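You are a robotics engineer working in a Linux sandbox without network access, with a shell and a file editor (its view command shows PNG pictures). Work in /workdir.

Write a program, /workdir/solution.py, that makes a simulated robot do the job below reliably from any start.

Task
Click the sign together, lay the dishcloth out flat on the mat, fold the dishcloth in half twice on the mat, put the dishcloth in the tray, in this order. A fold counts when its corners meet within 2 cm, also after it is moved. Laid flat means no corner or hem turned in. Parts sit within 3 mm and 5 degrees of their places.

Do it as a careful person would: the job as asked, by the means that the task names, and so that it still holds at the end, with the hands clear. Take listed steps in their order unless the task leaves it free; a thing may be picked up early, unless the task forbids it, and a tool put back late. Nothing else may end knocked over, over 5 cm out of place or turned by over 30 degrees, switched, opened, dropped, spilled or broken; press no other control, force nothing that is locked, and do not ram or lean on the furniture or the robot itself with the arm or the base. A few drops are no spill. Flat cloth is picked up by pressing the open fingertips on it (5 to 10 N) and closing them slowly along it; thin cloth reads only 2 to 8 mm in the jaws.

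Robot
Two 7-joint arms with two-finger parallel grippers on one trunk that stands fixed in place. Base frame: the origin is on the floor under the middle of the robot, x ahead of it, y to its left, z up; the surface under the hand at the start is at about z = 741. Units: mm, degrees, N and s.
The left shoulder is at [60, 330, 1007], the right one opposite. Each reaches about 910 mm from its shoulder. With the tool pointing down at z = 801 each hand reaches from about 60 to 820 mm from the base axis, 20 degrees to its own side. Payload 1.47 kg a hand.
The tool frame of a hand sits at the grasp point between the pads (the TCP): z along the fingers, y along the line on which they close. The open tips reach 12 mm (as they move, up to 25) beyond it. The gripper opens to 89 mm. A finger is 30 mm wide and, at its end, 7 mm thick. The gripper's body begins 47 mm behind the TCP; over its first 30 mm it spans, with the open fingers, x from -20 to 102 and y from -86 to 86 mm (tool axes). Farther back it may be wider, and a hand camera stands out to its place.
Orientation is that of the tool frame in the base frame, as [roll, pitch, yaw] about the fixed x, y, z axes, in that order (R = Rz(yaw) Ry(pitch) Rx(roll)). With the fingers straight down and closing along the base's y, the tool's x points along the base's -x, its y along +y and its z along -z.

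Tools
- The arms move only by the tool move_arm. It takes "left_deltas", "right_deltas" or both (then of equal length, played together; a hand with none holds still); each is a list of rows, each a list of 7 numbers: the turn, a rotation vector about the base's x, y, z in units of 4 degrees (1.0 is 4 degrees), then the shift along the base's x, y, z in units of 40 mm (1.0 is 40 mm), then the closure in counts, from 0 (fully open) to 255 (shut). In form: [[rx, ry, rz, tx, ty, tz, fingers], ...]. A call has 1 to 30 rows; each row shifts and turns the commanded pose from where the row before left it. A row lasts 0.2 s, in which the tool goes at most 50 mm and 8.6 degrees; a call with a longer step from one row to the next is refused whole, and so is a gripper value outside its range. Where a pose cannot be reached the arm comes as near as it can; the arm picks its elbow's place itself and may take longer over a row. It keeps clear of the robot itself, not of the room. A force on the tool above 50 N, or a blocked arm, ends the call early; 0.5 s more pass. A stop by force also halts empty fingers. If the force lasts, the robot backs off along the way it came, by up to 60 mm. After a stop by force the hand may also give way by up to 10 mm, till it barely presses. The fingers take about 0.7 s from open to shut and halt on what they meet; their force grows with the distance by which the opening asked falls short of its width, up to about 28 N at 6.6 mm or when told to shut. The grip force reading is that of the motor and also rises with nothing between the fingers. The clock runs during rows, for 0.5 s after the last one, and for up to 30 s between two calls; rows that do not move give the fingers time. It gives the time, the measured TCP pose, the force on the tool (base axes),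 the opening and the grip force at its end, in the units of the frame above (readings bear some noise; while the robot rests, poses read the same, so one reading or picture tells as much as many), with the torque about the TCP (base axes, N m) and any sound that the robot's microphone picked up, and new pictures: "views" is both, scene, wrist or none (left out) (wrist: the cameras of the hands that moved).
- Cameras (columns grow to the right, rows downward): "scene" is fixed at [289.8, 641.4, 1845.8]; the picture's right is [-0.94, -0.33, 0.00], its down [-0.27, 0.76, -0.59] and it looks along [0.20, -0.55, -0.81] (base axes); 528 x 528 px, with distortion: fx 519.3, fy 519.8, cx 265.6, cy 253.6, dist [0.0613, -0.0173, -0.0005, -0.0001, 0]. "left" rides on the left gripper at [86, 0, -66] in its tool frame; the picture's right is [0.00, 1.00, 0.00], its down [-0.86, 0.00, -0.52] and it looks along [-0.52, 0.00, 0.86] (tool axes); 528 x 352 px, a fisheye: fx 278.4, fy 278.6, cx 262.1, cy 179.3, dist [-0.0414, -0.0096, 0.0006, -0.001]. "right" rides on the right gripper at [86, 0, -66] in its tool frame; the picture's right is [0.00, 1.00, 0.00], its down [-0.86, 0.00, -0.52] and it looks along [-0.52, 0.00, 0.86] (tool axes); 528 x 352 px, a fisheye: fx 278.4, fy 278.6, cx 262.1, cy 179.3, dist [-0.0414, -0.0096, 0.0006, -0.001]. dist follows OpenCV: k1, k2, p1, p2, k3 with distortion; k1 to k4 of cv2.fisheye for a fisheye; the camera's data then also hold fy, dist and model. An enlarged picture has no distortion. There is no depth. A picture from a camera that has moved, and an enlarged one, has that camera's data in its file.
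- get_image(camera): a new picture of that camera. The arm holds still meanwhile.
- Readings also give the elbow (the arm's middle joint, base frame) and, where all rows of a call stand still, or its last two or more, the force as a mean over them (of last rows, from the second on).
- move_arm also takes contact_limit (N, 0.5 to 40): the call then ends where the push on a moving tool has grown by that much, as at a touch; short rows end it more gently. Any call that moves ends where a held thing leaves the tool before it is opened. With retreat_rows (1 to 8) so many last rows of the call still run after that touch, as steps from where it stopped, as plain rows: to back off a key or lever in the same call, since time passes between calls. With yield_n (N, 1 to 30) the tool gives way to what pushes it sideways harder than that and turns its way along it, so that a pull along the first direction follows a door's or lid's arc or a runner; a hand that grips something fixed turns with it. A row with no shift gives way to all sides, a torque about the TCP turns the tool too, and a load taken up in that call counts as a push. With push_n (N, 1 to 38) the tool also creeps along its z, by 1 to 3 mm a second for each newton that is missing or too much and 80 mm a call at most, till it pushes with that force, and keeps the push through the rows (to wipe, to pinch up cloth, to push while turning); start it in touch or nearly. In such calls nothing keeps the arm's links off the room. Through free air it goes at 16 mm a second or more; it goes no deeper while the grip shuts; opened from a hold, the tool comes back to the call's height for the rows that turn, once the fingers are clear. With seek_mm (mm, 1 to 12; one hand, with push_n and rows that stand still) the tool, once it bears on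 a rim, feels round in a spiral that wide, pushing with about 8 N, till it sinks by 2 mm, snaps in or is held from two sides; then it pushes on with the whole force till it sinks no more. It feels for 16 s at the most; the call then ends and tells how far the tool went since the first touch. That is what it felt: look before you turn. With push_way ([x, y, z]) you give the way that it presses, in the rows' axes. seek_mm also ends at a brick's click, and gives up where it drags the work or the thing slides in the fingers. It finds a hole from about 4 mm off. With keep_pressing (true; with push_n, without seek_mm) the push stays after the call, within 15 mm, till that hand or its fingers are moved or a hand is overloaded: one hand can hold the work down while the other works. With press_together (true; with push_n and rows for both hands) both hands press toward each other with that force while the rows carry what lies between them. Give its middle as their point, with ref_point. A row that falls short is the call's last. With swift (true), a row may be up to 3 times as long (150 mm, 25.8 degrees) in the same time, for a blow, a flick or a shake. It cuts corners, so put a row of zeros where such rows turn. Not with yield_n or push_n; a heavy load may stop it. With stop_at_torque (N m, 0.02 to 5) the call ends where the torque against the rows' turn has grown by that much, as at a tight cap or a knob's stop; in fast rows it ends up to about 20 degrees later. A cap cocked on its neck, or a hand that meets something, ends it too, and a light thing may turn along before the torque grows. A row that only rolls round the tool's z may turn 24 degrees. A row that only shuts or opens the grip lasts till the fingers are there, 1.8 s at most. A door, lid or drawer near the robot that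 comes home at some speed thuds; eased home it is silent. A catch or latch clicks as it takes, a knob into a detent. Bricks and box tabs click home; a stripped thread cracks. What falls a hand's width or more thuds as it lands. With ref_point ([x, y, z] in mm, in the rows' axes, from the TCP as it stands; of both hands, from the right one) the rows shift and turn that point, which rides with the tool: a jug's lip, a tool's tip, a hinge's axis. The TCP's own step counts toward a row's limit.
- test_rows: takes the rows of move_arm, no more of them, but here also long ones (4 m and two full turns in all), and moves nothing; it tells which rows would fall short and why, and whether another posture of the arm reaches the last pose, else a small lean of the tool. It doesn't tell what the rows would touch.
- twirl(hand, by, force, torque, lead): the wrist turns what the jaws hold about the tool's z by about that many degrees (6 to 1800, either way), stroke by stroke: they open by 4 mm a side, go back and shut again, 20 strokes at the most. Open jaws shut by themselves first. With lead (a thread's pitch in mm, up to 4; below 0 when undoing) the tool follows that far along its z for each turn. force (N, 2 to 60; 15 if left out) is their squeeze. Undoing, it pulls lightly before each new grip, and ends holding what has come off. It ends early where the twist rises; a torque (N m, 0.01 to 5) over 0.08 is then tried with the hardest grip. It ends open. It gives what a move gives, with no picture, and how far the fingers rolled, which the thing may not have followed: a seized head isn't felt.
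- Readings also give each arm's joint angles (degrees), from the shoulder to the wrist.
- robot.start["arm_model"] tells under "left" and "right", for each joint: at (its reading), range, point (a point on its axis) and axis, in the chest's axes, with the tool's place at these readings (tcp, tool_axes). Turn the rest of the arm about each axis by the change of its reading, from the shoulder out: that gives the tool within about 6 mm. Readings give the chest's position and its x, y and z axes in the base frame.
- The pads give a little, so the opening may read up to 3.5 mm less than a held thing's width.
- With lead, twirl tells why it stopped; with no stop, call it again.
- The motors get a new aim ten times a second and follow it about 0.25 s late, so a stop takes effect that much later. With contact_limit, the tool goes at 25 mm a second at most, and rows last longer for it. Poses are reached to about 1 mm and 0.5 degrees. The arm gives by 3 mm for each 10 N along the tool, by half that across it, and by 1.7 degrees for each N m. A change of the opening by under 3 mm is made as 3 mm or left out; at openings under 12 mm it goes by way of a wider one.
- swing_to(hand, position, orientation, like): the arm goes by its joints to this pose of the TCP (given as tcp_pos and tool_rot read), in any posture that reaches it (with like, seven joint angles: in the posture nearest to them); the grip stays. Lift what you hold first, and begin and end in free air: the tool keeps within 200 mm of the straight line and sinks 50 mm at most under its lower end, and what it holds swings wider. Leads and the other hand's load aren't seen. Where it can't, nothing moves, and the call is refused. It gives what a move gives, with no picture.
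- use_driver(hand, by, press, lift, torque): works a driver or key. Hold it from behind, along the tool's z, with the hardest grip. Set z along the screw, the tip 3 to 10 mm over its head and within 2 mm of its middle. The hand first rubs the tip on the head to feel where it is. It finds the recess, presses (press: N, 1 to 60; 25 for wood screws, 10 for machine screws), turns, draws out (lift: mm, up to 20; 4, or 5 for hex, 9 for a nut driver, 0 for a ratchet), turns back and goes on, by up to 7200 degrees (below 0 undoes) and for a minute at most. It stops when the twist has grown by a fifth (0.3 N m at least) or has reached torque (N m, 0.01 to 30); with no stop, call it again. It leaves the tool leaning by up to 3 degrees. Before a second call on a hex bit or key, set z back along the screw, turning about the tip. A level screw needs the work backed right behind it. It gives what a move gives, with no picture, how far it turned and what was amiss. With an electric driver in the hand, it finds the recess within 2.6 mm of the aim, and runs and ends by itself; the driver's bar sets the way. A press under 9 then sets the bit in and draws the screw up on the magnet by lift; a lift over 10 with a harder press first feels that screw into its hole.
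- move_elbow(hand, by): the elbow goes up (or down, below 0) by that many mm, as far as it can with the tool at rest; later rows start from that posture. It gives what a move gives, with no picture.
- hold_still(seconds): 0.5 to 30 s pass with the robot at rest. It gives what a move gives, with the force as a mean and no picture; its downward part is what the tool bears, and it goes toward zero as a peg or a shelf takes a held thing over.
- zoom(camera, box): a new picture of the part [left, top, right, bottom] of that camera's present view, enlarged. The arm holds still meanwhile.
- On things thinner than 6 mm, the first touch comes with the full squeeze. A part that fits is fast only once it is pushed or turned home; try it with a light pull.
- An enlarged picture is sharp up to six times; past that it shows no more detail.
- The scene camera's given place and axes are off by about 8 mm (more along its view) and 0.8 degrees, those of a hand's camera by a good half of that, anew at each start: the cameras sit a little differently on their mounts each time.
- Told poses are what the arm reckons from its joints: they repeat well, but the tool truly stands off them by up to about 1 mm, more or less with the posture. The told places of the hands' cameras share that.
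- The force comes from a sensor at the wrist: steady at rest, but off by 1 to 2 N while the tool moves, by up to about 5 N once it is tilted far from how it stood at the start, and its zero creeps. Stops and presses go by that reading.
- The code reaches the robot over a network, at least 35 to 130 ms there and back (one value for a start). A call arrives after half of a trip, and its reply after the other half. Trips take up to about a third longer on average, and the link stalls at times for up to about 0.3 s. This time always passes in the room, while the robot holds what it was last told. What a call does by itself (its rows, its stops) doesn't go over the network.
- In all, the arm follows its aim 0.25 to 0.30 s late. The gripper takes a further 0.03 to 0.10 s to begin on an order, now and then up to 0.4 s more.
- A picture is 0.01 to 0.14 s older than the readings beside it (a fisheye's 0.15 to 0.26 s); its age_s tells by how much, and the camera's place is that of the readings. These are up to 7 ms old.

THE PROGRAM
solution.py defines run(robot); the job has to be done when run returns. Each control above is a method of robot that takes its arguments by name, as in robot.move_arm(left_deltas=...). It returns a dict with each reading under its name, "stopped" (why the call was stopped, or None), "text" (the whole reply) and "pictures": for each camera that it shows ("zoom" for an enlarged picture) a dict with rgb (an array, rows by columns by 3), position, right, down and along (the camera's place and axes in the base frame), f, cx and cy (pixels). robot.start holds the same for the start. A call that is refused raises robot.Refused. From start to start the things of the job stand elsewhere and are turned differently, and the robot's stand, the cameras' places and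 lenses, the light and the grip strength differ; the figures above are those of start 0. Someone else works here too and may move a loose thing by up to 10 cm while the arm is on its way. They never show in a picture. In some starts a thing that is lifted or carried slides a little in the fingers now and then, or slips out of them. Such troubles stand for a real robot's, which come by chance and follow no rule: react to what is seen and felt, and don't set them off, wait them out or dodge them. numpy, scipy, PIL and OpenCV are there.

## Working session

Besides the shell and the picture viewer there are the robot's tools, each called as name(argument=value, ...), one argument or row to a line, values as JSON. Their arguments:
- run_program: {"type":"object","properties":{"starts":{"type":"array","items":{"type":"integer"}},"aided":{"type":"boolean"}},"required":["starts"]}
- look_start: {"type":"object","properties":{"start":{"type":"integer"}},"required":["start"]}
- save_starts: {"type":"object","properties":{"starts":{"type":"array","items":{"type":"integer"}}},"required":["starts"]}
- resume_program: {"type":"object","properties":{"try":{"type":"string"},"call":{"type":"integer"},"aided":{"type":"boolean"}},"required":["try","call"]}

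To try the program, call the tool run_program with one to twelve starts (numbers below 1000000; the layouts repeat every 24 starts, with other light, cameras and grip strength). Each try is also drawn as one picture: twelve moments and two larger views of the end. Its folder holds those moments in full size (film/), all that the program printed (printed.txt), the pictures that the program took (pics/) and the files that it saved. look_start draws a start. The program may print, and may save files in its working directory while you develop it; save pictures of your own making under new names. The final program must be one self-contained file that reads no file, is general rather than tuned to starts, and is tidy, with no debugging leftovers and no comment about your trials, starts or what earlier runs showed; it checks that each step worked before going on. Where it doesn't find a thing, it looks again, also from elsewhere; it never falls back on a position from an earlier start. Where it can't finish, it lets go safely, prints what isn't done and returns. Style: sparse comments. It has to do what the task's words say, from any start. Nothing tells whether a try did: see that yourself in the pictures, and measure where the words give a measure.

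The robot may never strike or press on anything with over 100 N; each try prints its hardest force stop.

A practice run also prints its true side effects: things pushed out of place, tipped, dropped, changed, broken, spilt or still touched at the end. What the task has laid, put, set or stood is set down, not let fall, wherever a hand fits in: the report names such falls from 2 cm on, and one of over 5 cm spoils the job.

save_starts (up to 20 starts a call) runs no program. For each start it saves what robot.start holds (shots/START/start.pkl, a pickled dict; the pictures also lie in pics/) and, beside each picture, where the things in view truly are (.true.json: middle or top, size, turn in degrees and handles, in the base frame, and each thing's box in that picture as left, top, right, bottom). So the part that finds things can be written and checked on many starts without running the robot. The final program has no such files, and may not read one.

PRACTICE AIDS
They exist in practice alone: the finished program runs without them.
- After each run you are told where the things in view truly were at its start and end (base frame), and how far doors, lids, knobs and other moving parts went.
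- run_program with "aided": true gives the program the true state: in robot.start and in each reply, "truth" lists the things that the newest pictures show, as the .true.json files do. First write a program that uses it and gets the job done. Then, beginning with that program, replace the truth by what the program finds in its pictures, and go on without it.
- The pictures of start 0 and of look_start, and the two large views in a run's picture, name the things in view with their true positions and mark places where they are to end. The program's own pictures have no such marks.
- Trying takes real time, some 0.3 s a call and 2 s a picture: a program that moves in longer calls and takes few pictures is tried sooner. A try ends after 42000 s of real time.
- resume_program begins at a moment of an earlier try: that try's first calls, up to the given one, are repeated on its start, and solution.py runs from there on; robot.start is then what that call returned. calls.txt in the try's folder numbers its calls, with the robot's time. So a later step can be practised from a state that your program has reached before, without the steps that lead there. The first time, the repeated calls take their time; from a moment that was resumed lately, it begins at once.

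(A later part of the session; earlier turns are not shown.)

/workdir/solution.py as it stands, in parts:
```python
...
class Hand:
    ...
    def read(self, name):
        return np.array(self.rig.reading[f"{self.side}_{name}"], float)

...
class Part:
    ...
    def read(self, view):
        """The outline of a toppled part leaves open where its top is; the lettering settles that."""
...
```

```bash
cd /workdir; cat fin.sh; ls src; grep -n "0.14 \* pull" src/*.py; wc -l src/*.py
```

```text
#!/bin/bash
# final build: src without dbg lines, CFG inlined
cd /workdir; python3 - <<'P'
import glob,re
s=''.join(open(f).read() for f in sorted(glob.glob('src/[a-z]_*.py')))
s=''.join(l for l in s.splitlines(True) if not l.rstrip().endswith('#dbg'))
CFG=eval(re.search(r"CFG=(dict\(.*\))",open('src/dbg.py').read())[1])
s=re.sub(r"CFG\['(\w+)'\]",lambda m:repr(CFG[m[1]]),s)
open('solution.py','w').write(s)
P
python3 -m pyflakes solution.py 2>/dev/null; grep -nE "dbg|CFG|report\(" solution.py
a_core.py
b_view.py
c_fit.py
d_parts.py
dbg.py
e_chart.py
f_plan.py
g_sign.py
h_cloth.py
i_fold.py
j_main.py
src/i_fold.py:144:    shift = along * ((far_end(hand, end) - end) @ along - overrun) + across * (0.14 * pull - 3.5)
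   418 src/a_core.py
    91 src/b_view.py
   126 src/c_fit.py
   259 src/d_parts.py
   153 src/dbg.py
   474 src/e_chart.py
   160 src/f_plan.py
   467 src/g_sign.py
   300 src/h_cloth.py
   238 src/i_fold.py
    98 src/j_main.py
  2784 total
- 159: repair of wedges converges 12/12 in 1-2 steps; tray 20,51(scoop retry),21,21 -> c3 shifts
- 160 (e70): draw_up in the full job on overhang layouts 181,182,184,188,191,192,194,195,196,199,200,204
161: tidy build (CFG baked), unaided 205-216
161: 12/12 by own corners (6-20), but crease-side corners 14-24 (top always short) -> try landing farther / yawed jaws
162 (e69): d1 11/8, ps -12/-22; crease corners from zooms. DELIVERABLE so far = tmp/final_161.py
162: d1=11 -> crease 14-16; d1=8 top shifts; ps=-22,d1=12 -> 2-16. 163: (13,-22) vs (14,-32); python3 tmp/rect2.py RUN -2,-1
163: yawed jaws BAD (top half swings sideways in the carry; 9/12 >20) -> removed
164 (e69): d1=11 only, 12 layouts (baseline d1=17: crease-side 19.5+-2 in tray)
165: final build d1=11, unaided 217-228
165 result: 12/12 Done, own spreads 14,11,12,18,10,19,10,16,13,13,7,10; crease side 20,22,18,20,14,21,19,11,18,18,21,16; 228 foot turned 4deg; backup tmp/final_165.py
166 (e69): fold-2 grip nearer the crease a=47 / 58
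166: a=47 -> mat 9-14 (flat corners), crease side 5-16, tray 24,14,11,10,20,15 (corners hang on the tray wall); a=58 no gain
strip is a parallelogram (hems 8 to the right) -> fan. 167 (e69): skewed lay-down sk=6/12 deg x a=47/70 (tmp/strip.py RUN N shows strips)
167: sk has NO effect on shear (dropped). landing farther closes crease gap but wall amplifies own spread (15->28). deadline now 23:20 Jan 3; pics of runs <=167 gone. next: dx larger
```

```bash
cd /workdir; sed -n 120,238p src/i_fold.py; cat src/j_main.py
```

```text
def far_end(hand, place):
    """The strip's left end, which the camera of the lifting hand sees near the given place."""
    stub = Cloth(bare_chart(hand.rig, [hand.eye.wide()], place[1] - 110), (110, 141))
    dbg('far', hand.side, round(float(stub.match), 2), stub.yaw, fmt(stub.end(1) - place))  #dbg
    return stub.end(1) if stub.match > 0.6 and norm(stub.end(1) - place) < 30 else place


def fold_across(rig, strip):
    """Scoops up the right end, draws the strip onto the mat and turns that end over onto the other; returns where the cloth then lies."""
    along, across, end = strip.R[:, 0], strip.R[:, 1], strip.end(1)
    p = strip.end(-1) + along * (END_BITE / 2 - 4) + Z * (tip(END_BITE + 8) + 2)
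    for pull in np.clip((end - rig.mat[0]) @ along - 193, 0, 70) * np.array([1, 0.85, 0.7, 0.4, 0]):
        tracks = [flip_track(p, tool(bearing(along) + spin), along, end - along * pull, pull) for spin in (90, -90)]
        choices = [stance for hand in rig.hands for stance in stances(hand, tracks, END_BITE + 8, marks=16)]
        if choices:
            break
    stance = easiest(choices)
    hand, end = stance.hand, end - along * pull
    scoop(stance, -along, END_BITE, 2.2)
    overrun = np.interp(hand.width, (4.3, 5, 6.2, 8, 9), (9, 4, 0, 0, 8))  # a thin pleat or a bunched end unrolls farther
    together([hand], [[(p, R, None) for p, R in stance.track[1:23]]])
    QUIETLY(laid, rig, 'top %.0f' % pull, np.cross(Z, along), along)  #dbg
    shift = along * ((far_end(hand, end) - end) @ along - overrun) + across * (0.14 * pull - 3.5)
    openings = [None] * 14 + [12, 20, 30, 40, 50, 60] + [70] * 20
    rows = [(p + shift * min(1, i / 8), R, w) for i, ((p, R), w) in enumerate(zip(stance.track[23:], openings))]
    for phase in (rows[:14], rows[14:22], rows[22:]):
        together([hand], [phase])
        QUIETLY(laid, rig, {id(rows[0]): 'down', id(rows[14]): 'open'}.get(id(phase[0]), 'brushed'), np.cross(Z, along), along)  #dbg
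    rise([hand])
    return end + shift - along * 100


def spine(quarter):
    """The middle of the second crease, in the cloth's frame."""
    return np.array([quarter.edge(0, -1, -3, 25), -3])


def pat(rig, quarter, local, push):
    """Presses the shut fingertips on a place of the folded cloth, which flattens its bends there."""
    p = quarter.point(local) + Z * (tip(0) + 22)
    tracks = [[(p - Z * down, tool(quarter.yaw + spin)) for down in (0, 18)] for spin in (90, -90)]
    hands = approach([easiest([stance for hand in rig.hands for stance in stances(hand, tracks, 0, marks=2)])], 0)
    together(hands, [hands[0].line(p - Z * 12, step=3)])
    together(hands, [[(None, None, None)] * 12], push_n=push, push_way=DOWN)
    rise(hands)


def smooth(rig, quarter):
    """Flattens the corners, which the grip has left bent, and the spine, where the next grip goes."""
    pat(rig, quarter, quarter.corner((1, -1)) + (-14, 14), 6)
    pat(rig, quarter, spine(quarter) + (7, 0), 8)


# ---------------------------------------------------------------- putting the cloth away

def see_tray(rig):
    """Places the tray afresh and returns a chart of it."""
    rig.left.park()
    tray = rig.tray
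    views = [view for d in (-70, 70) for view in look_down(rig.right, at(tray.centre, TABLE) + tray.R[:, 0] * d)]
    views = views or look_down(rig.right, at(tray.centre, TABLE) + (-60, 90, 0))
    if not views:
        raise Failed("no camera can be brought over the tray")
    find_tray(rig, Chart(views))
    return Chart(views, rig.tray.centre - (210, 130, 0), rig.tray.centre + (210, 130, 0))


def ways_over(tray, p, outward):
    """Tracks that draw the cloth by its spine over the tray's rim and lay it on the floor behind.

    On the way the fingers point ahead, which leaves the top layer slack, so that the rim does not shift it.
    """
    across = tray.R[:, 1]
    goal = tray_goal(tray, p)
    ahead, length = unit(at(goal - p, 0)), norm(at(goal - p, 0))
    rim = length - 137 / abs(ahead @ across)
    way = polyline([(0, 30), (max(5, rim - 130), 35), (max(10, rim - 50), 105), (rim + 130, 105), (length + 75, 40), (length + 72, 24)], 12)
    for spin, lean in itertools.product((90, -90), (36, 28, 20, 12)):
        R, axis, twist = tool(bearing(outward) + spin), np.cross(Z, ahead), wrap(bearing(ahead) - bearing(outward))
        track = []
        leans = np.r_[-22 * np.minimum(1, np.arange(1, len(way) - 1) / 7), (lean + 22) * ramp(14) - 22]
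        for i, ((s, z), leaning) in enumerate(zip([*way, *way[-1:].repeat(12, 0)], leans)):
            now = turn(axis, leaning) @ turn(Z, twist * min(1, (i + 1) / 10)) @ R
            track.append((at(p, MAT) + ahead * s + Z * z - now[:, 2] * tip(0), now))
        parted = track[-1][0] + turn(axis, lean) @ -ahead * 14
        leaving = [(parted + ahead * 35 * t + Z * 60 * t * t, now) for t in ramp(8)]
        yield [(p, R), *track, *leaving], (45 - lean) / 3


def put_away(rig, quarter, bite):
    """Scoops up the spine, which lies toward the tray, and draws the cloth in."""
    hand, outward = rig.right, -quarter.R[:, 0]
    p = quarter.point(spine(quarter)) - outward * (bite / 2 - 4) + Z * (tip(bite + 8) + 2)
    tracks, drawbacks = zip(*ways_over(rig.tray, p - outward * (bite / 2 + 7) + Z * 30, outward))
    stance = easiest(stances(hand, [[(p, track[0][1]), *track] for track in tracks], 34, np.array(drawbacks), 24))
    dbg2('way', stance.cost.round(1), stance.track[-1][1][:, 2], 'heading %.0f' % bearing(stance.track[-9][0] - p))  #dbg
    scoop(stance, outward, bite, 3.4)
    rows = [(p, R, None) for p, R in stance.track[2:]]
    laid(rig, 's', np.cross(outward, Z), -outward)  #dbg
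    together([hand], [rows[:-8]])
    QUIETLY(laid, rig, 'c', np.cross(outward, Z), -outward)  #dbg
    up = hand.aim_R[:, 1] * np.sign(hand.aim_R[2, 1])
    together([hand], [[(hand.aim_p + up * (w - 6) / 2, None, w) for w in (14, 22, 34, 34)] + rows[-8:]])
    rise([hand])
    hand.move(at(rig.tray.centre, 960), tool(bearing(hand.aim_R[:, 0])))


def straighten(rig, laid):
    """Strokes the top sheet toward the open end, which pulls out any twist that it got on the way."""
    hand, opening = rig.right, 70
    way = [laid.point((60 + d, -12)) + Z * (12 + tip(opening)) for d in range(9)]
    stance = easiest(stances(hand, [[(p, tool(laid.yaw + spin)) for p in way] for spin in (0, 180)], opening))
    approach([stance], opening)
    together([hand], [[(None, None, None)] * 3])
    bear_on([hand], 3)
    together([hand], [[(at(p, hand.aim_p[2]), None, None) for p in way]], push_n=3, push_way=DOWN)
    rise([hand])


# ---------------------------------------------------------------- the job

def persist(rig, step, *arguments):
    """Runs a step, which begins by looking, until it has worked."""
    for attempt in range(3):
        try:
            return step(rig, attempt, *arguments)
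        except Failed as why:
            print(f"Trying again: {why}.")
            back_off(rig)
    raise Hopeless("it failed three times")


def first_fold(rig, attempt):
    cloth = lay_out(rig, rig.mat[0] + Y * (0 if attempt else 350))
    rig.left_to_do.pop("laying the cloth out", None)
    with contextlib.suppress(Failed):
        see_tray(rig)
    place, yaw = strip_place(rig)
    dbg('place', fmt(place - rig.mat[0]), round(yaw)); ORDER[:] = [ORDER[i] for i in (1, 2, 3, 0)]  #dbg
    fold_lengthwise(rig, cloth, place, yaw)
    return place


def second_fold(rig, attempt, place):
    strip = see_cloth(rig, place, HALF)
    report(rig, strip, 'strip')  #dbg
    if not strip.is_neat(0.88 - 0.03 * attempt):
        raise Failed("the first fold is not neat")
    return fold_across(rig, strip)


def into_tray(rig, attempt, place):
    see_tray(rig)
    quarter = see_cloth(rig, place, QUARTER)
    report(rig, quarter, 'quarter'); rig.right.eye.zoom(quarter.p, 260)  #dbg
    if not quarter.is_neat(0.88 - 0.03 * attempt):
        raise Failed("the second fold is not neat")
    smooth(rig, quarter)
    quarter = see_cloth(rig, place, QUARTER)
    report(rig, quarter, 'quarter')  #dbg
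    rig.left_to_do.pop("folding the cloth", None)
    put_away(rig, quarter, 25 + 3 * attempt)


def cloth_in_tray(rig):
    laid = Cloth(see_tray(rig), QUARTER)
    report(rig, laid, 'tray'); rig.right.eye.zoom(laid.p, 300)  #dbg
    if laid.match < 0.7:
        raise Hopeless("the cloth does not lie folded in the tray")
    return laid


def check_tray(rig, attempt):
    if not attempt:
        straighten(rig, cloth_in_tray(rig))
    cloth_in_tray(rig)


def withdraw(rig):
    """Sets down whatever is still held and takes the hands away."""
    for hand in rig.hands:
        with contextlib.suppress(Failed):
            if hand.held:
                put_aside(hand)
    for hand in rig.hands * 2:
        with contextlib.suppress(Failed):
            back_off(rig)
            hand.park()


def do_sign(rig):
    build_sign(rig)
    rig.left_to_do.pop("clicking the sign together")


def do_cloth(rig):
    place = persist(rig, first_fold)
    place = persist(rig, second_fold, place)
    persist(rig, into_tray, place)
    persist(rig, check_tray)
    rig.left_to_do.pop("putting the cloth in the tray")


def run(robot):
    rig = Rig(robot)
    rig.left_to_do = dict.fromkeys(("clicking the sign together", "laying the cloth out", "folding the cloth", "putting the cloth in the tray"))
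    try:
        survey(rig)
        do_sign(rig)
        keep(rig); sign_report(rig)  #dbg
        do_cloth(rig)
    except Exception as why:
        print(f"Stopped: {why}.")
    withdraw(rig)
    print(f"Not done: {'; '.join(rig.left_to_do)}." if rig.left_to_do else "Done.")
```

```bash
cd /workdir; sed -n 1,120p src/i_fold.py; cat src/h_cloth.py
```

```text
# ---------------------------------------------------------------- folding

END_BITE = 44


def ease(n):
    return (1 - cos(180 * ramp(n))) / 2


def strip_place(rig):
    """Place and direction for the first fold: in easy reach, pointing at the tray, and so far from it that a hand gets at its end."""
    first = rig.mat[0] + X * np.clip(530 - rig.mat[0][0], -30, 30)
    yaw = np.clip(bearing(first - X * 22 - tray_goal(rig.tray, first)), 78, 102)
    places = first + np.outer(range(-10, 91, 5), Y)
    shapes = rig.right.shape(places - heading(yaw) * 188 + Z * tip(52), np.tile(tool(yaw - 90), (len(places), 1, 1)), 52)
    return places[np.minimum(rig.clearance(shapes, floor=False), 12).argmax()], yaw


def tray_goal(tray, p):
    """The point on the tray's long axis, near its middle, that is best reached from p."""
    return tray.centre + tray.R[:, 0] * np.clip((p - tray.centre) @ tray.R[:, 0], -65, 65)


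def fold_track(p, R, middle, goal, way, twist, hang=151):
    """Lifts the cloth till it hangs and lays it down, dragging the hem at first so that it trails."""
    lay = polyline([(-hang - 30, hang), (-hang - 15, hang - 20), (60 - hang, hang - 50), (-3, 11), (-2, 10)], 16)
    top = goal - way * (hang + 30)
    centres = ([(middle + Z * hang * t, 0) for t in (0, *ramp(12))]
               + [(middle + (top - middle) * t + Z * hang, t) for t in (*ease(14), 1, 1, 1)]
               + [(goal + way * d + Z * z, 1) for d, z in (*lay, (0, 7))])
    return [(centre + turn(Z, twist * t) @ (p - middle), turn(Z, twist * t) @ R) for centre, t in centres]


def bear_on(hands, push):
    """Presses the open fingertips down and rolls each tool till both its fingers bear alike."""
    idle = [(hand.force, hand.torque) for hand in hands]
    tools = [hand.aim_R for hand in hands]
    for rows in (8, 5, 5, 5, 5):
        together(hands, [[(None, R, None)] * rows for R in tools], push_n=push, push_way=DOWN)
        axes, levers = [np.cross(R[:, 1], Z) for R in tools], []
        for hand, (force, torque), axis in zip(hands, idle, axes):
            load = hand.force - force
            levers.append((1000 * (hand.torque - torque) @ axis - tip(hand.opening) * load @ hand.R[:, 1]) / max(load[2], 3))
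        dbg2('level', np.round(levers))  #dbg
        if np.abs(levers).max() < 4:
            break
        tools = [turn(axis, np.clip(lever, -35, 35) * push / 260) @ R for axis, lever, R in zip(axes, levers, tools)]


def pinch(hands, opening):
    together(hands, [[(None, None, None)] * 3] * len(hands))
    bear_on(hands, 8)
    closing = [(None, None, opening * (1 - t)) for t in ramp(10)] + [(None, None, 0)] * 2
    together(hands, [closing] * len(hands), push_n=8, push_way=DOWN)
    dbg2('pinch', [float(hand.width) for hand in hands])  #dbg
    if min(hand.width for hand in hands) < 1.2:
        together(hands, [[(hand.aim_p + Z * 6, None, w) for w in (20, 40, 50, 50)] for hand in hands])
        rise(hands)
        raise Failed("the cloth was not pinched")


def fold_lengthwise(rig, cloth, place, yaw):
    """Pinches both ends of the middle line, lifts the cloth till it hangs double and lays it down toward the robot."""
    ends = (cloth.corners[1] + cloth.corners[2]) / 2, (cloth.corners[0] + cloth.corners[3]) / 2
    middle, along = (ends[0] + ends[1]) / 2, unit(ends[0] - ends[1])
    way, choices = heading(yaw + 90), []
    for hand, end in zip(rig.hands, ends):
        p = end - along * hand.sign * 22 + Z * tip(50)
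        tracks = [fold_track(p, tool(bearing(along) + spin), middle, place + way * 70, way, yaw - bearing(along)) for spin in (0, 180)]
        choices.append(stances(hand, tracks, 50, marks=12))
    pair = best_pair(*choices)
    hands = approach(pair, 50)
    pinch(hands, 50)
    together(hands, [[(p, R, None) for p, R in stance.track[1:]] for stance in pair])
    dbg2('held', [float(h.width) for h in hands])  #dbg
    together(hands, [[(hand.aim_p + way * w / 2, None, w) for w in (10, 20, 30, 40, 50, 50)] for hand in hands])
    rise(hands)


def scoop(stance, outward, bite, thickness):
    """Takes all layers at an edge: one finger holds them down while the other, bearing on the mat, sweeps them up."""
    hand, opening, R, axis = stance.hand, bite + 8, stance.track[0][1], np.cross(outward, Z)
    roll, push = np.degrees(thickness / (opening + 7)), 11
    approach([stance], opening)
    hand.play(hand.line(R=turn(axis, -roll) @ R) + [(None, None, None)] * 3)
    force, torque = hand.force, hand.torque
    for _ in range(5):
        together([hand], [[(None, turn(axis, -roll) @ R, None)] * 6], push_n=push)
        load = hand.force - force
        miss = 0.08 * (opening + 7) - (1000 * (hand.torque - torque) @ axis - tip(opening) * load @ outward) / max(load[2], 3)
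        dbg2('miss %.1f roll %.2f' % (miss, roll), hand.p, load)  #dbg
        if abs(miss) < 4:
            break
        roll += np.clip(miss, -20, 20) * push / 220
    start = hand.aim_p
    sweep = [(start - outward * opening / 2 * t, turn(axis, -roll - 2.2 * t) @ R, opening * (1 - t)) for t in ramp(10)]
    together([hand], [sweep + [(None, None, 0)] * 6], push_n=push)
    low = hand.aim_p
    w = float(hand.width)  #dbg
    together([hand], [hand.line(low + Z * 30 - outward * 3, R, step=8) + [(None, None, None)] * 2])
    dbg('scoop', w, float(hand.width))  #dbg
    if not 2.65 < hand.width < 20:
        together([hand], [hand.line(low + Z * 10, step=8) + [(low + Z * 10 + outward * w / 2, None, w) for w in range(14, 85, 14)]])
        rise([hand])
        raise Failed("not all layers of the cloth were taken")


def flip_track(p, R, along, goal, pull):
    """Draws the scooped end back and carries it over; there one finger stays put while the end unrolls, then brushes over it."""
    lifted = p + along * (END_BITE / 2 + 7) + Z * 30
    begin = lifted - along * (pull + min(21, 3 * pull))
    end = goal - along * (END_BITE + CFG['d1']) + Z * (16 + tip(0))
    drag = [lifted + (begin - lifted) * t for t in ease(8)]
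    arc = [begin + (end - begin) * s + Z * 120 * sin(180 * t) for s, t in zip(ease(28), ramp(28))]
    release = [end + along * w / 2 for w in (12, 20, 30, 40, 50, 60, 70, 70)]
    brush = [end + along * (35 + d) - Z * z for d, z in polyline([(0, 0), (10, 9), (42, 9), (54, 0)], 9)]
    return [(q, R) for q in (p, *drag, *arc, *release, *brush)]



# ---------------------------------------------------------------- seeing the cloth

OPEN, HALF, QUARTER = (400, 282), (400, 141), (200, 141)
CORNERS = np.array([(-1, -1), (1, -1), (1, 1), (-1, 1)])


class Cloth:
    """The cloth's outline as a rectangle of the given size; x runs along it, to the left or away from the robot."""

    def __init__(self, chart, size):
        fabric, ground = chart.layer("cloth", MAT + 1), sum(chart.layer(shade, MAT + 1) for shade in ("mat", "table", "tray"))
        ground = np.minimum(ground, 1)
        mask = largest(grown(grown(grown(fabric > 0.5, 3), -8), 5))
        self.size, self.spots = np.array(size, float), np.c_[chart.grid[mask], np.full(mask.sum(), MAT)]
        self.match, self.p, self.yaw = chart.slab(np.float32(mask) - ground, size, range(-44, 136, 4))
        fall = np.dstack(np.gradient(cv2.GaussianBlur(np.float32(mask), (0, 0), 1.5)))
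        rim = mask & ~grown(mask, -CELL) & grown(ground > 0.5, 8)
        self.rim = (chart.grid[rim] - unit(fall[rim] + 1e-9) * CELL / 2 - self.p[:2]) @ self.R[:2, :2]
        self.corners = np.array([self.point(self.corner(signs)) for signs in CORNERS])

    R = property(lambda self: turn(Z, self.yaw))
    area = property(lambda self: len(self.spots) * CELL ** 2)
    widths = property(lambda self: norm(self.corners[[0, 1]] - self.corners[[3, 2]]))

    @property
    def warp(self):
        """How far the worst corner lies from that of a true rectangle."""
        ideal, seen = (CORNERS * self.size / 2) @ (1, 1j), (self.corners - self.corners.mean(0)) @ (1, 1j, 0)
        return np.abs(seen - ideal * np.exp(1j * np.angle(np.vdot(ideal, seen)))).max()

    def is_neat(self, match=0.88):
        return self.match > match and 0.9 < self.area / self.size.prod() < 1.15

    def point(self, local):
        return at(self.p + self.R[:, :2] @ local, MAT)

    def edge(self, axis, sign, place, reach=40):
        """Where the outline crosses this axis on this side, at a place along the other axis."""
        across, along = self.rim[:, axis], self.rim[:, 1 - axis]
        near = ((np.abs(across - sign * self.size[axis] / 2) < 25) & (np.abs(along - place) < reach)
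                & (np.abs(along) < self.size[1 - axis] / 2 - 14))
        if near.sum() < 8:
            return sign * self.size[axis] / 2
        return least_squares(lambda v: v[0] + v[1] * (along[near] - place) - across[near],
                             (np.median(across[near]), 0), loss="soft_l1").x[0]

    def end(self, sign):
        """The middle of one end of the folded cloth, reckoned from the crease."""
        across = self.edge(1, 1, sign * (self.size[0] / 2 - 35)) - CFG['a']
        return self.point((self.edge(0, sign, across, 25), across))

    def corner(self, signs):
        return np.array([self.edge(axis, signs[axis], signs[1 - axis] * self.size[1 - axis] / 2, 90) for axis in (0, 1)])

    def trace_corners(self, yaw):
        """Takes the outline's own tips for those corners that a rectangle at about this angle misses."""
        tips = self.spots[(self.spots @ turn(Z, yaw)[:, :2] @ CORNERS.T).argmax(0)]
        self.corners = np.where(norm(self.corners - tips)[:, None] < 16, self.corners, tips)

    def twist(self, i, yaw):
        """How far a corner points away from where it would in a flat cloth at this angle; nothing if that is little."""
        around = self.spots[norm(self.spots - self.corners[i]) < 90]
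        twist = wrap(bearing(self.corners[i] - around.mean(0)) - bearing(CORNERS[i]) - yaw)
        return twist * (abs(twist) > 12)


def look_down(hand, place):
    """A list with a wide picture of this place from above; it is empty if the hand cannot get there."""
    spots = hand.eye.vantages(place, (0, hand.outward(place)), (31, 40, 50), (400,), 12)
    hand.grip(89)
    for spot in sorted(spots, key=lambda spot: spot[3] + 10 * spot[1][2, 2] + 4 * abs(spot[1][1, 0]))[:2]:
        with contextlib.suppress(Failed):
            hand.go(*spot[:3])
            return [hand.eye.wide()]
    return []


def bare_chart(rig, views, rightmost=-np.inf):
    if not views:
        raise Failed("no camera can be brought over the cloth")
    chart = Chart(views, np.maximum(rig.low - 12, (-np.inf, rightmost)), rig.high)
    mask_known(rig, chart)
    return chart


def see_cloth(rig, centre, size):
    """Measures the cloth in a picture by each hand."""
    views = []
    for hand in rig.hands:
        hand.other.park()
        views += look_down(hand, centre + Y * hand.sign * size[0] / 5)
    return Cloth(bare_chart(rig, views), size)


# ---------------------------------------------------------------- laying the cloth out

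Stance = collections.namedtuple("Stance", "cost hand track posture bodies")


def lead(R):
    """The way back from a touch: straight up, or along the tool if that leans far."""
    return np.where(R[..., 2:, 2] < -0.9, Z, -R[..., 2])


def stances(hand, tracks, opening, drawbacks=0, marks=7, ignore=(), least=4):
    """Those tracks of poses that the arm can follow, the easiest first."""
    marks = np.linspace(0, len(tracks[0]) - 1, marks).astype(int)
    p, R = (np.array([[track[i][k] for track in tracks] for i in marks]) for k in (0, 1))
    first, worst = hand.chain.postures(p[0] + lead(R[0]) * 60, R[0])
    q, bodies = first, []
    for pose in zip(p, R):
        q, strain = hand.chain.solve(*pose, q, relax=6)
        worst = np.maximum(worst, strain)
        bodies.append(hand.body(q, opening))
    bodies = np.stack(bodies, 1)
    gap = hand.rig.clearance(np.concatenate([hand.body(first, opening)[:, None], bodies], 1), ignore, floor=False).min(1)
    cost = worst + np.maximum(0, 25 - gap) / 3 + drawbacks
    return [Stance(cost[i], hand, tracks[i], first[i], bodies[i]) for i in cost.argsort() if worst[i] < 15 and gap[i] > least]


def easiest(choices):
    if not choices:
        raise Failed("the hand cannot reach the cloth")
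    return min(choices, key=lambda stance: stance.cost)


def best_pair(lefts, rights, apart=45):
    """The easiest two stances in which the arms keep apart."""
    for pair in sorted(itertools.product(lefts, rights), key=lambda pair: pair[0].cost + pair[1].cost)[:1500]:
        a, b = (stance.bodies[:, stance.bodies[0, :, 3] > 10] for stance in pair)
        if (norm(a[:, :, None, :3] - b[:, None, :, :3]) - a[:, :, None, 3] - b[:, None, :, 3]).min() > apart:
            return pair
    raise Failed("the hands cannot reach the cloth")


def together(hands, tracks, **options):
    """Plays the tracks to their ends; cloth that merely brushes past open fingers is no reason to stop."""
    rig = hands[0].rig
    while tracks[0]:
        stopped = rig.play(dict(zip(hands, tracks)), **options)
        if stopped and ("left the tool" not in stopped or all(track[0][2] is None and hand.opening == 0
                                                              for hand, track in zip(hands, tracks))):
            raise Failed(stopped)
        tracks = [track[max(1, rig.rows_played - 2 * bool(stopped)):] for track in tracks]


def approach(chosen, opening):
    """Brings the hands to just above the beginnings of their tracks."""
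    hands = [stance.hand for stance in chosen]
    order = sorted(chosen, key=lambda stance: stance.hand.sign * stance.track[0][0][1])
    order[0].hand.other.park()
    for stance in order:
        p, R = stance.track[0]
        stance.hand.grip(opening)
        stance.hand.go(p + lead(R) * 60, R, stance.posture)
    together(hands, [[(stance.track[0][0] + lead(stance.track[0][1]) * back, None, None) for back in (40, 22, 10, 5, 5)] for stance in chosen])
    return hands


def rise(hands, way=Z):
    together(hands, [[(hand.aim_p + way * back, None, None) for back in (8, 20, 40, 65, 90)] for hand in hands])


def pressings(hand, way, places):
    """Stances for pressing on one of these places of the cloth (along, across, drawback) as it goes its way."""
    tracks, drawbacks = [], []
    for (along, across, drawback), spin, tilt in itertools.product(places, range(0, 360, 45), (0, 22)):
        tips = [at(pose, MAT) + turn(Z, pose[2]) @ (along, across, 0) for pose in way]
        tools = [tool(pose[2] + spin, tilt) for pose in way]
        if min(p[0] for p in tips) > hand.rig.low[0] + 36:
            tracks.append([(p - R[:, 2] * tip(45) + Z * 15 * sin(tilt), R) for p, R in zip(tips, tools)])
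            drawbacks.append(drawback + tilt / 3)
    return stances(hand, tracks, 45, np.array(drawbacks)) if tracks else []


def slide(chosen, opening=45):
    """Draws what lies under the fingertips along."""
    hands = approach(chosen, opening)
    press = dict(push_n=6, push_way=DOWN)
    together(hands, [[(None, None, None)] * 5 for _ in hands], **press)
    together(hands, [[(at(p, stance.hand.aim_p[2]), R, None) for p, R in stance.track] for stance in chosen], **press)
    rise(hands, lead(hands[0].aim_R))


def uncover(rig):
    """Draws the cloth back from the parts, as far as it can hang over the table's edge without sliding off."""
    if rig.uncovered:
        return
    cloth = see_cloth(rig, rig.mat[0] + Y * 350, OPEN)
    report(rig, cloth, 'cover')  #dbg
    far = (cloth.corners[1] + cloth.corners[2]) / 2
    pull = min(85, far[0] - rig.low[0] - 250)
    if pull > 20 and abs(cloth.yaw) < 40:
        way = np.linspace(at(cloth.p, cloth.yaw), at(cloth.p - X * pull, cloth.yaw), 8)
        choices = []
        for hand in rig.hands:
            sides = hand.sign * np.array([105, 75, 45])
            alongs = (rig.low[0] + 42 + pull - cloth.p[0] + sides * sin(cloth.yaw)) / cos(cloth.yaw)
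            choices.append(pressings(hand, way, list(zip(alongs, sides, (0, 2, 5)))))
        slide(best_pair(*choices))
    rig.uncovered = True
    for part in rig.parts:
        part.confirmed &= norm(part.p - far) > 220


def draw_up(rig, cloth):
    """Draws a cloth that hangs far over the edge onto the table, as far as there is room; tells whether it did."""
    hem = np.linspace(cloth.point((200, -141)), cloth.point((200, 141)), 20)
    pulls = np.arange(0, 150, 5)
    hems = hem + pulls[:, None, None] * cloth.R[:, 0]
    room = (pulls * np.cumprod(rig.clearance(np.insert(hems, 3, 15, axis=2), floor=False) > 0)).max()
    pull = min(room, rig.mat[0][0] + 150 - hem[0, 0])
    dbg('draw up', room, round(pull))  #dbg
    if pull < 25 or abs(cloth.yaw) > 40:
        return False
    way = np.linspace(at(cloth.p, cloth.yaw), at(cloth.p + cloth.R[:, 0] * pull, cloth.yaw), 10)
    places = np.array([(164, 105, 0), (164, 70, 2), (135, 105, 4), (135, 70, 6)])
    try:
        pair = best_pair(*(pressings(hand, way, places * (1, hand.sign, 1)) for hand in rig.hands))
    except Failed:
        return False
    slide(pair)
    return True


def way_round(cloth, centre, yaw):
    """Poses (x, y, yaw) that swing the cloth round its far corner, which first draws back from what stands behind."""
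    corner = np.array([200, -141, 0])
    start, end = cloth.p + cloth.R @ corner, centre + turn(Z, yaw) @ corner
    way = []
    for t in np.linspace(0, 1, 2 + int((7 * abs(yaw - cloth.yaw) + norm(end - start)) / 18)):
        shares = (min(1, 2.5 * t), t * t, 0) if start[0] > end[0] else (min(1, 2.5 * t), t, 0)
        now = cloth.yaw + (yaw - cloth.yaw) * t
        way.append(at(start + (end - start) * shares - turn(Z, now) @ corner, now))
    return way


def swing_round(rig, cloth, centre, yaw):
    way = way_round(cloth, centre, yaw)
    pair = best_pair(pressings(rig.left, way, [(160, -105, 0), (125, -105, 3), (160, -60, 3), (165, -10, 6)]),
                     pressings(rig.right, way, [(along, -105, along / 15 + 11) for along in range(-135, 70, 20)]))
    dbg('slide', [(float(s.cost.round(1)), fmt((s.track[0][0] - cloth.p) @ cloth.R)) for s in pair])  #dbg
    slide(pair)


def draw_corners(rig, cloth, pairs, shifts, yaw):
    """Shifts two corners at once, each under one hand; the first pair that the hands can reach is taken."""
    ways = []
    for i, (corner, shift) in enumerate(zip(cloth.corners, shifts)):
        now = yaw + cloth.twist(i, yaw)
        begin, end = corner - turn(Z, now)[:, :2] @ CORNERS[i] * 36, corner + turn(Z, yaw)[:, :2] @ (shift - CORNERS[i] * 36)
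        ways.append(np.linspace(at(begin, now), at(end, yaw), max(8, int(norm(shifts).max() / 12))))
    for pair in pairs:
        with contextlib.suppress(Failed):
            chosen = best_pair(*(pressings(hand, ways[i], [(0, 0, 0)]) for hand, i in zip(rig.hands, pair)))
            dbg('draw', pair, fmt(shifts), 'twist', [round(cloth.twist(i, yaw)) for i in range(4)], [float(s.cost.round(1)) for s in chosen])  #dbg
            break
    else:
        raise Failed("the hands cannot reach the cloth's corners")
    slide(chosen)


def square_up(rig, cloth, centre, yaw):
    """Draws the two corners of one long edge to their places, which pulls the rest straight."""
    misses = CORNERS * OPEN / 2 - ((cloth.corners - centre) @ turn(Z, yaw))[:, :2]
    pairs = sorted(((1, 0), (2, 3)), key=lambda pair: -sum(norm(misses[i]) + misses[i, 1] * CORNERS[i, 1] for i in pair))
    draw_corners(rig, cloth, pairs, misses + CORNERS * (2, 0), yaw)


def widen(rig, cloth, yaw):
    """Pulls the narrower end taut, which draws a pleat out."""
    pairs = ((0, 3), (3, 0)) if cloth.widths[0] < cloth.widths[1] else ((1, 2), (2, 1))
    draw_corners(rig, cloth, pairs, CORNERS * (0, (OPEN[1] - cloth.widths.min()) / 2 + 10), yaw)


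def lay_out(rig, place):
    centre, yaw = rig.mat
    hem = centre + np.linspace((-141, -200, 10), (141, -200, 10), 9)
    goal = centre + Y * np.clip(35 - rig.tray.distance(hem).min(), 0, 14)
    cloth = see_cloth(rig, place, OPEN)
    report(rig, cloth, 'open')  #dbg
    if draw_up(rig, cloth):
        cloth = see_cloth(rig, place, OPEN)
        report(rig, cloth, 'open')  #dbg
    for step, warp in enumerate((6, 6, 6, 6, 7, 7, 8, 10, 12, 14)):
        if norm(cloth.spots.mean(0) - goal) > 150 or cloth.is_neat() and abs(cloth.yaw - yaw - 90) > 20:
            swing_round(rig, cloth, goal, yaw + 90)
        else:
            cloth.trace_corners(yaw + 90)
            report(rig, cloth, 'open')  #dbg
            if (np.abs((cloth.corners - centre) @ turn(Z, yaw))[:, :2] < (160, 226)).all() and cloth.warp < warp:
                return cloth
            if step % 2 == 0 and cloth.widths.min() < 270 and cloth.warp < 30:
                widen(rig, cloth, yaw + 90)
            else:
                square_up(rig, cloth, goal, yaw + 90)
        cloth = see_cloth(rig, centre, OPEN)
    raise Hopeless("the cloth could not be laid out on the mat")
```

```bash
cd /workdir; sed -i 's/across \* (0.14 \* pull - 3.5)/across * (0.14 * pull - 5)/' src/i_fold.py; ./fin.sh; python3 -c "import ast;ast.parse(open('solution.py').read())"; cp solution.py tmp/final_194.py; rm -rf tmp/src_194; cp -r src tmp/src_194; wc solution.py; diff tmp/final_178.py solution.py
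```

```text
  2590  16577 125711 solution.py
835c835
<     solid, travel, resists, leeway = [block((-34.8, 34.8), (-5.9, 5.9), (0, 29.7))], 10, 9.5, (2.5, 4, 8, 10)
---
>     solid, travel, resists, takes, leeway = [block((-34.8, 34.8), (-5.9, 5.9), (0, 29.7))], 10, 9.5, 29, (2.5, 4, 8, 10)
1136c1136,1137
<             fits.append((settle_on(rig, part, [view], 6) - 0.17 * (type(part) is Post and part.upright), part.pose))
---
>             support = settle_on(rig, part, [view], 6) - 0.17 * (type(part) is Post and part.upright)
>             fits.append((support * all(box.distance(part.centre) > 2 for box in rig.fixtures.get("block", [])), part.pose))
1316c1317,1318
<             fits.append((support + 0.2 * hull.at(part.marrow() @ part.R.T + part.centre)[0].mean(), rig.parts.pop()))
---
>             agreement = hull.at(part.marrow() @ part.R.T + part.centre)[0].mean()
>             fits.append(((support + 0.2 * agreement) * (agreement > 0.1), rig.parts.pop()))
1729a1732,1738
> def jaws_part(hand, zero):
>     """Whether the clip sinks under a firm push, as it does only with the card's edge right between its jaws."""
>     level = hand.p[2] - 3
>     bear_down(hand, zero, 24, level - 1)
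>     return hand.p[2] < level
> 
> 
1746c1755
<         if hand.p[2] < p[2] + resists or rig.clicks > clicks:
---
>         if rig.clicks > clicks or hand.p[2] < p[2] + resists and (type(part) is not Clip or jaws_part(hand, zero)):
2279c2288
<     places = first + np.outer(range(0, 91, 5), Y)
---
>     places = first + np.outer(range(-10, 91, 5), Y)
2371c2380
<     end = goal - along * (END_BITE + 11) + Z * (16 + tip(0))
---
>     end = goal - along * (END_BITE + 10) + Z * (16 + tip(0))
2389,2393c2398,2404
<     pull = np.clip((end - rig.mat[0]) @ along - 205, 0, 70)
<     end = end - along * pull
<     tracks = [flip_track(p, tool(bearing(along) + spin), along, end, pull) for spin in (90, -90)]
<     stance = easiest([stance for hand in rig.hands for stance in stances(hand, tracks, END_BITE + 8, marks=16)])
<     hand = stance.hand
---
>     for pull in np.clip((end - rig.mat[0]) @ along - 193, 0, 70) * np.array([1, 0.85, 0.7, 0.4, 0]):
>         tracks = [flip_track(p, tool(bearing(along) + spin), along, end - along * pull, pull) for spin in (90, -90)]
>         choices = [stance for hand in rig.hands for stance in stances(hand, tracks, END_BITE + 8, marks=16)]
>         if choices:
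>             break
>     stance = easiest(choices)
>     hand, end = stance.hand, end - along * pull
2395c2406
<     overrun = 0 if 4.55 < hand.width < 8.5 else 8  # a thin pleat or a bunched end unrolls farther
---
>     overrun = np.interp(hand.width, (4.3, 5, 6.2, 8, 9), (9, 4, 0, 0, 8))  # a thin pleat or a bunched end unrolls farther
2397c2408
<     shift = along * ((far_end(hand, end) - end) @ along - overrun) + across * (0.14 * pull - 3.5)
---
>     shift = along * ((far_end(hand, end) - end) @ along - overrun) + across * (0.14 * pull - 5)
2450c2461
<     way = polyline([(0, 30), (max(5, rim - 130), 35), (max(10, rim - 50), 105), (rim + 130, 105), (length + 72 + 3, 40), (length + 72, 24)], 12)
---
>     way = polyline([(0, 30), (max(5, rim - 130), 35), (max(10, rim - 50), 105), (rim + 130, 105), (length + 75, 40), (length + 72, 24)], 12)
```

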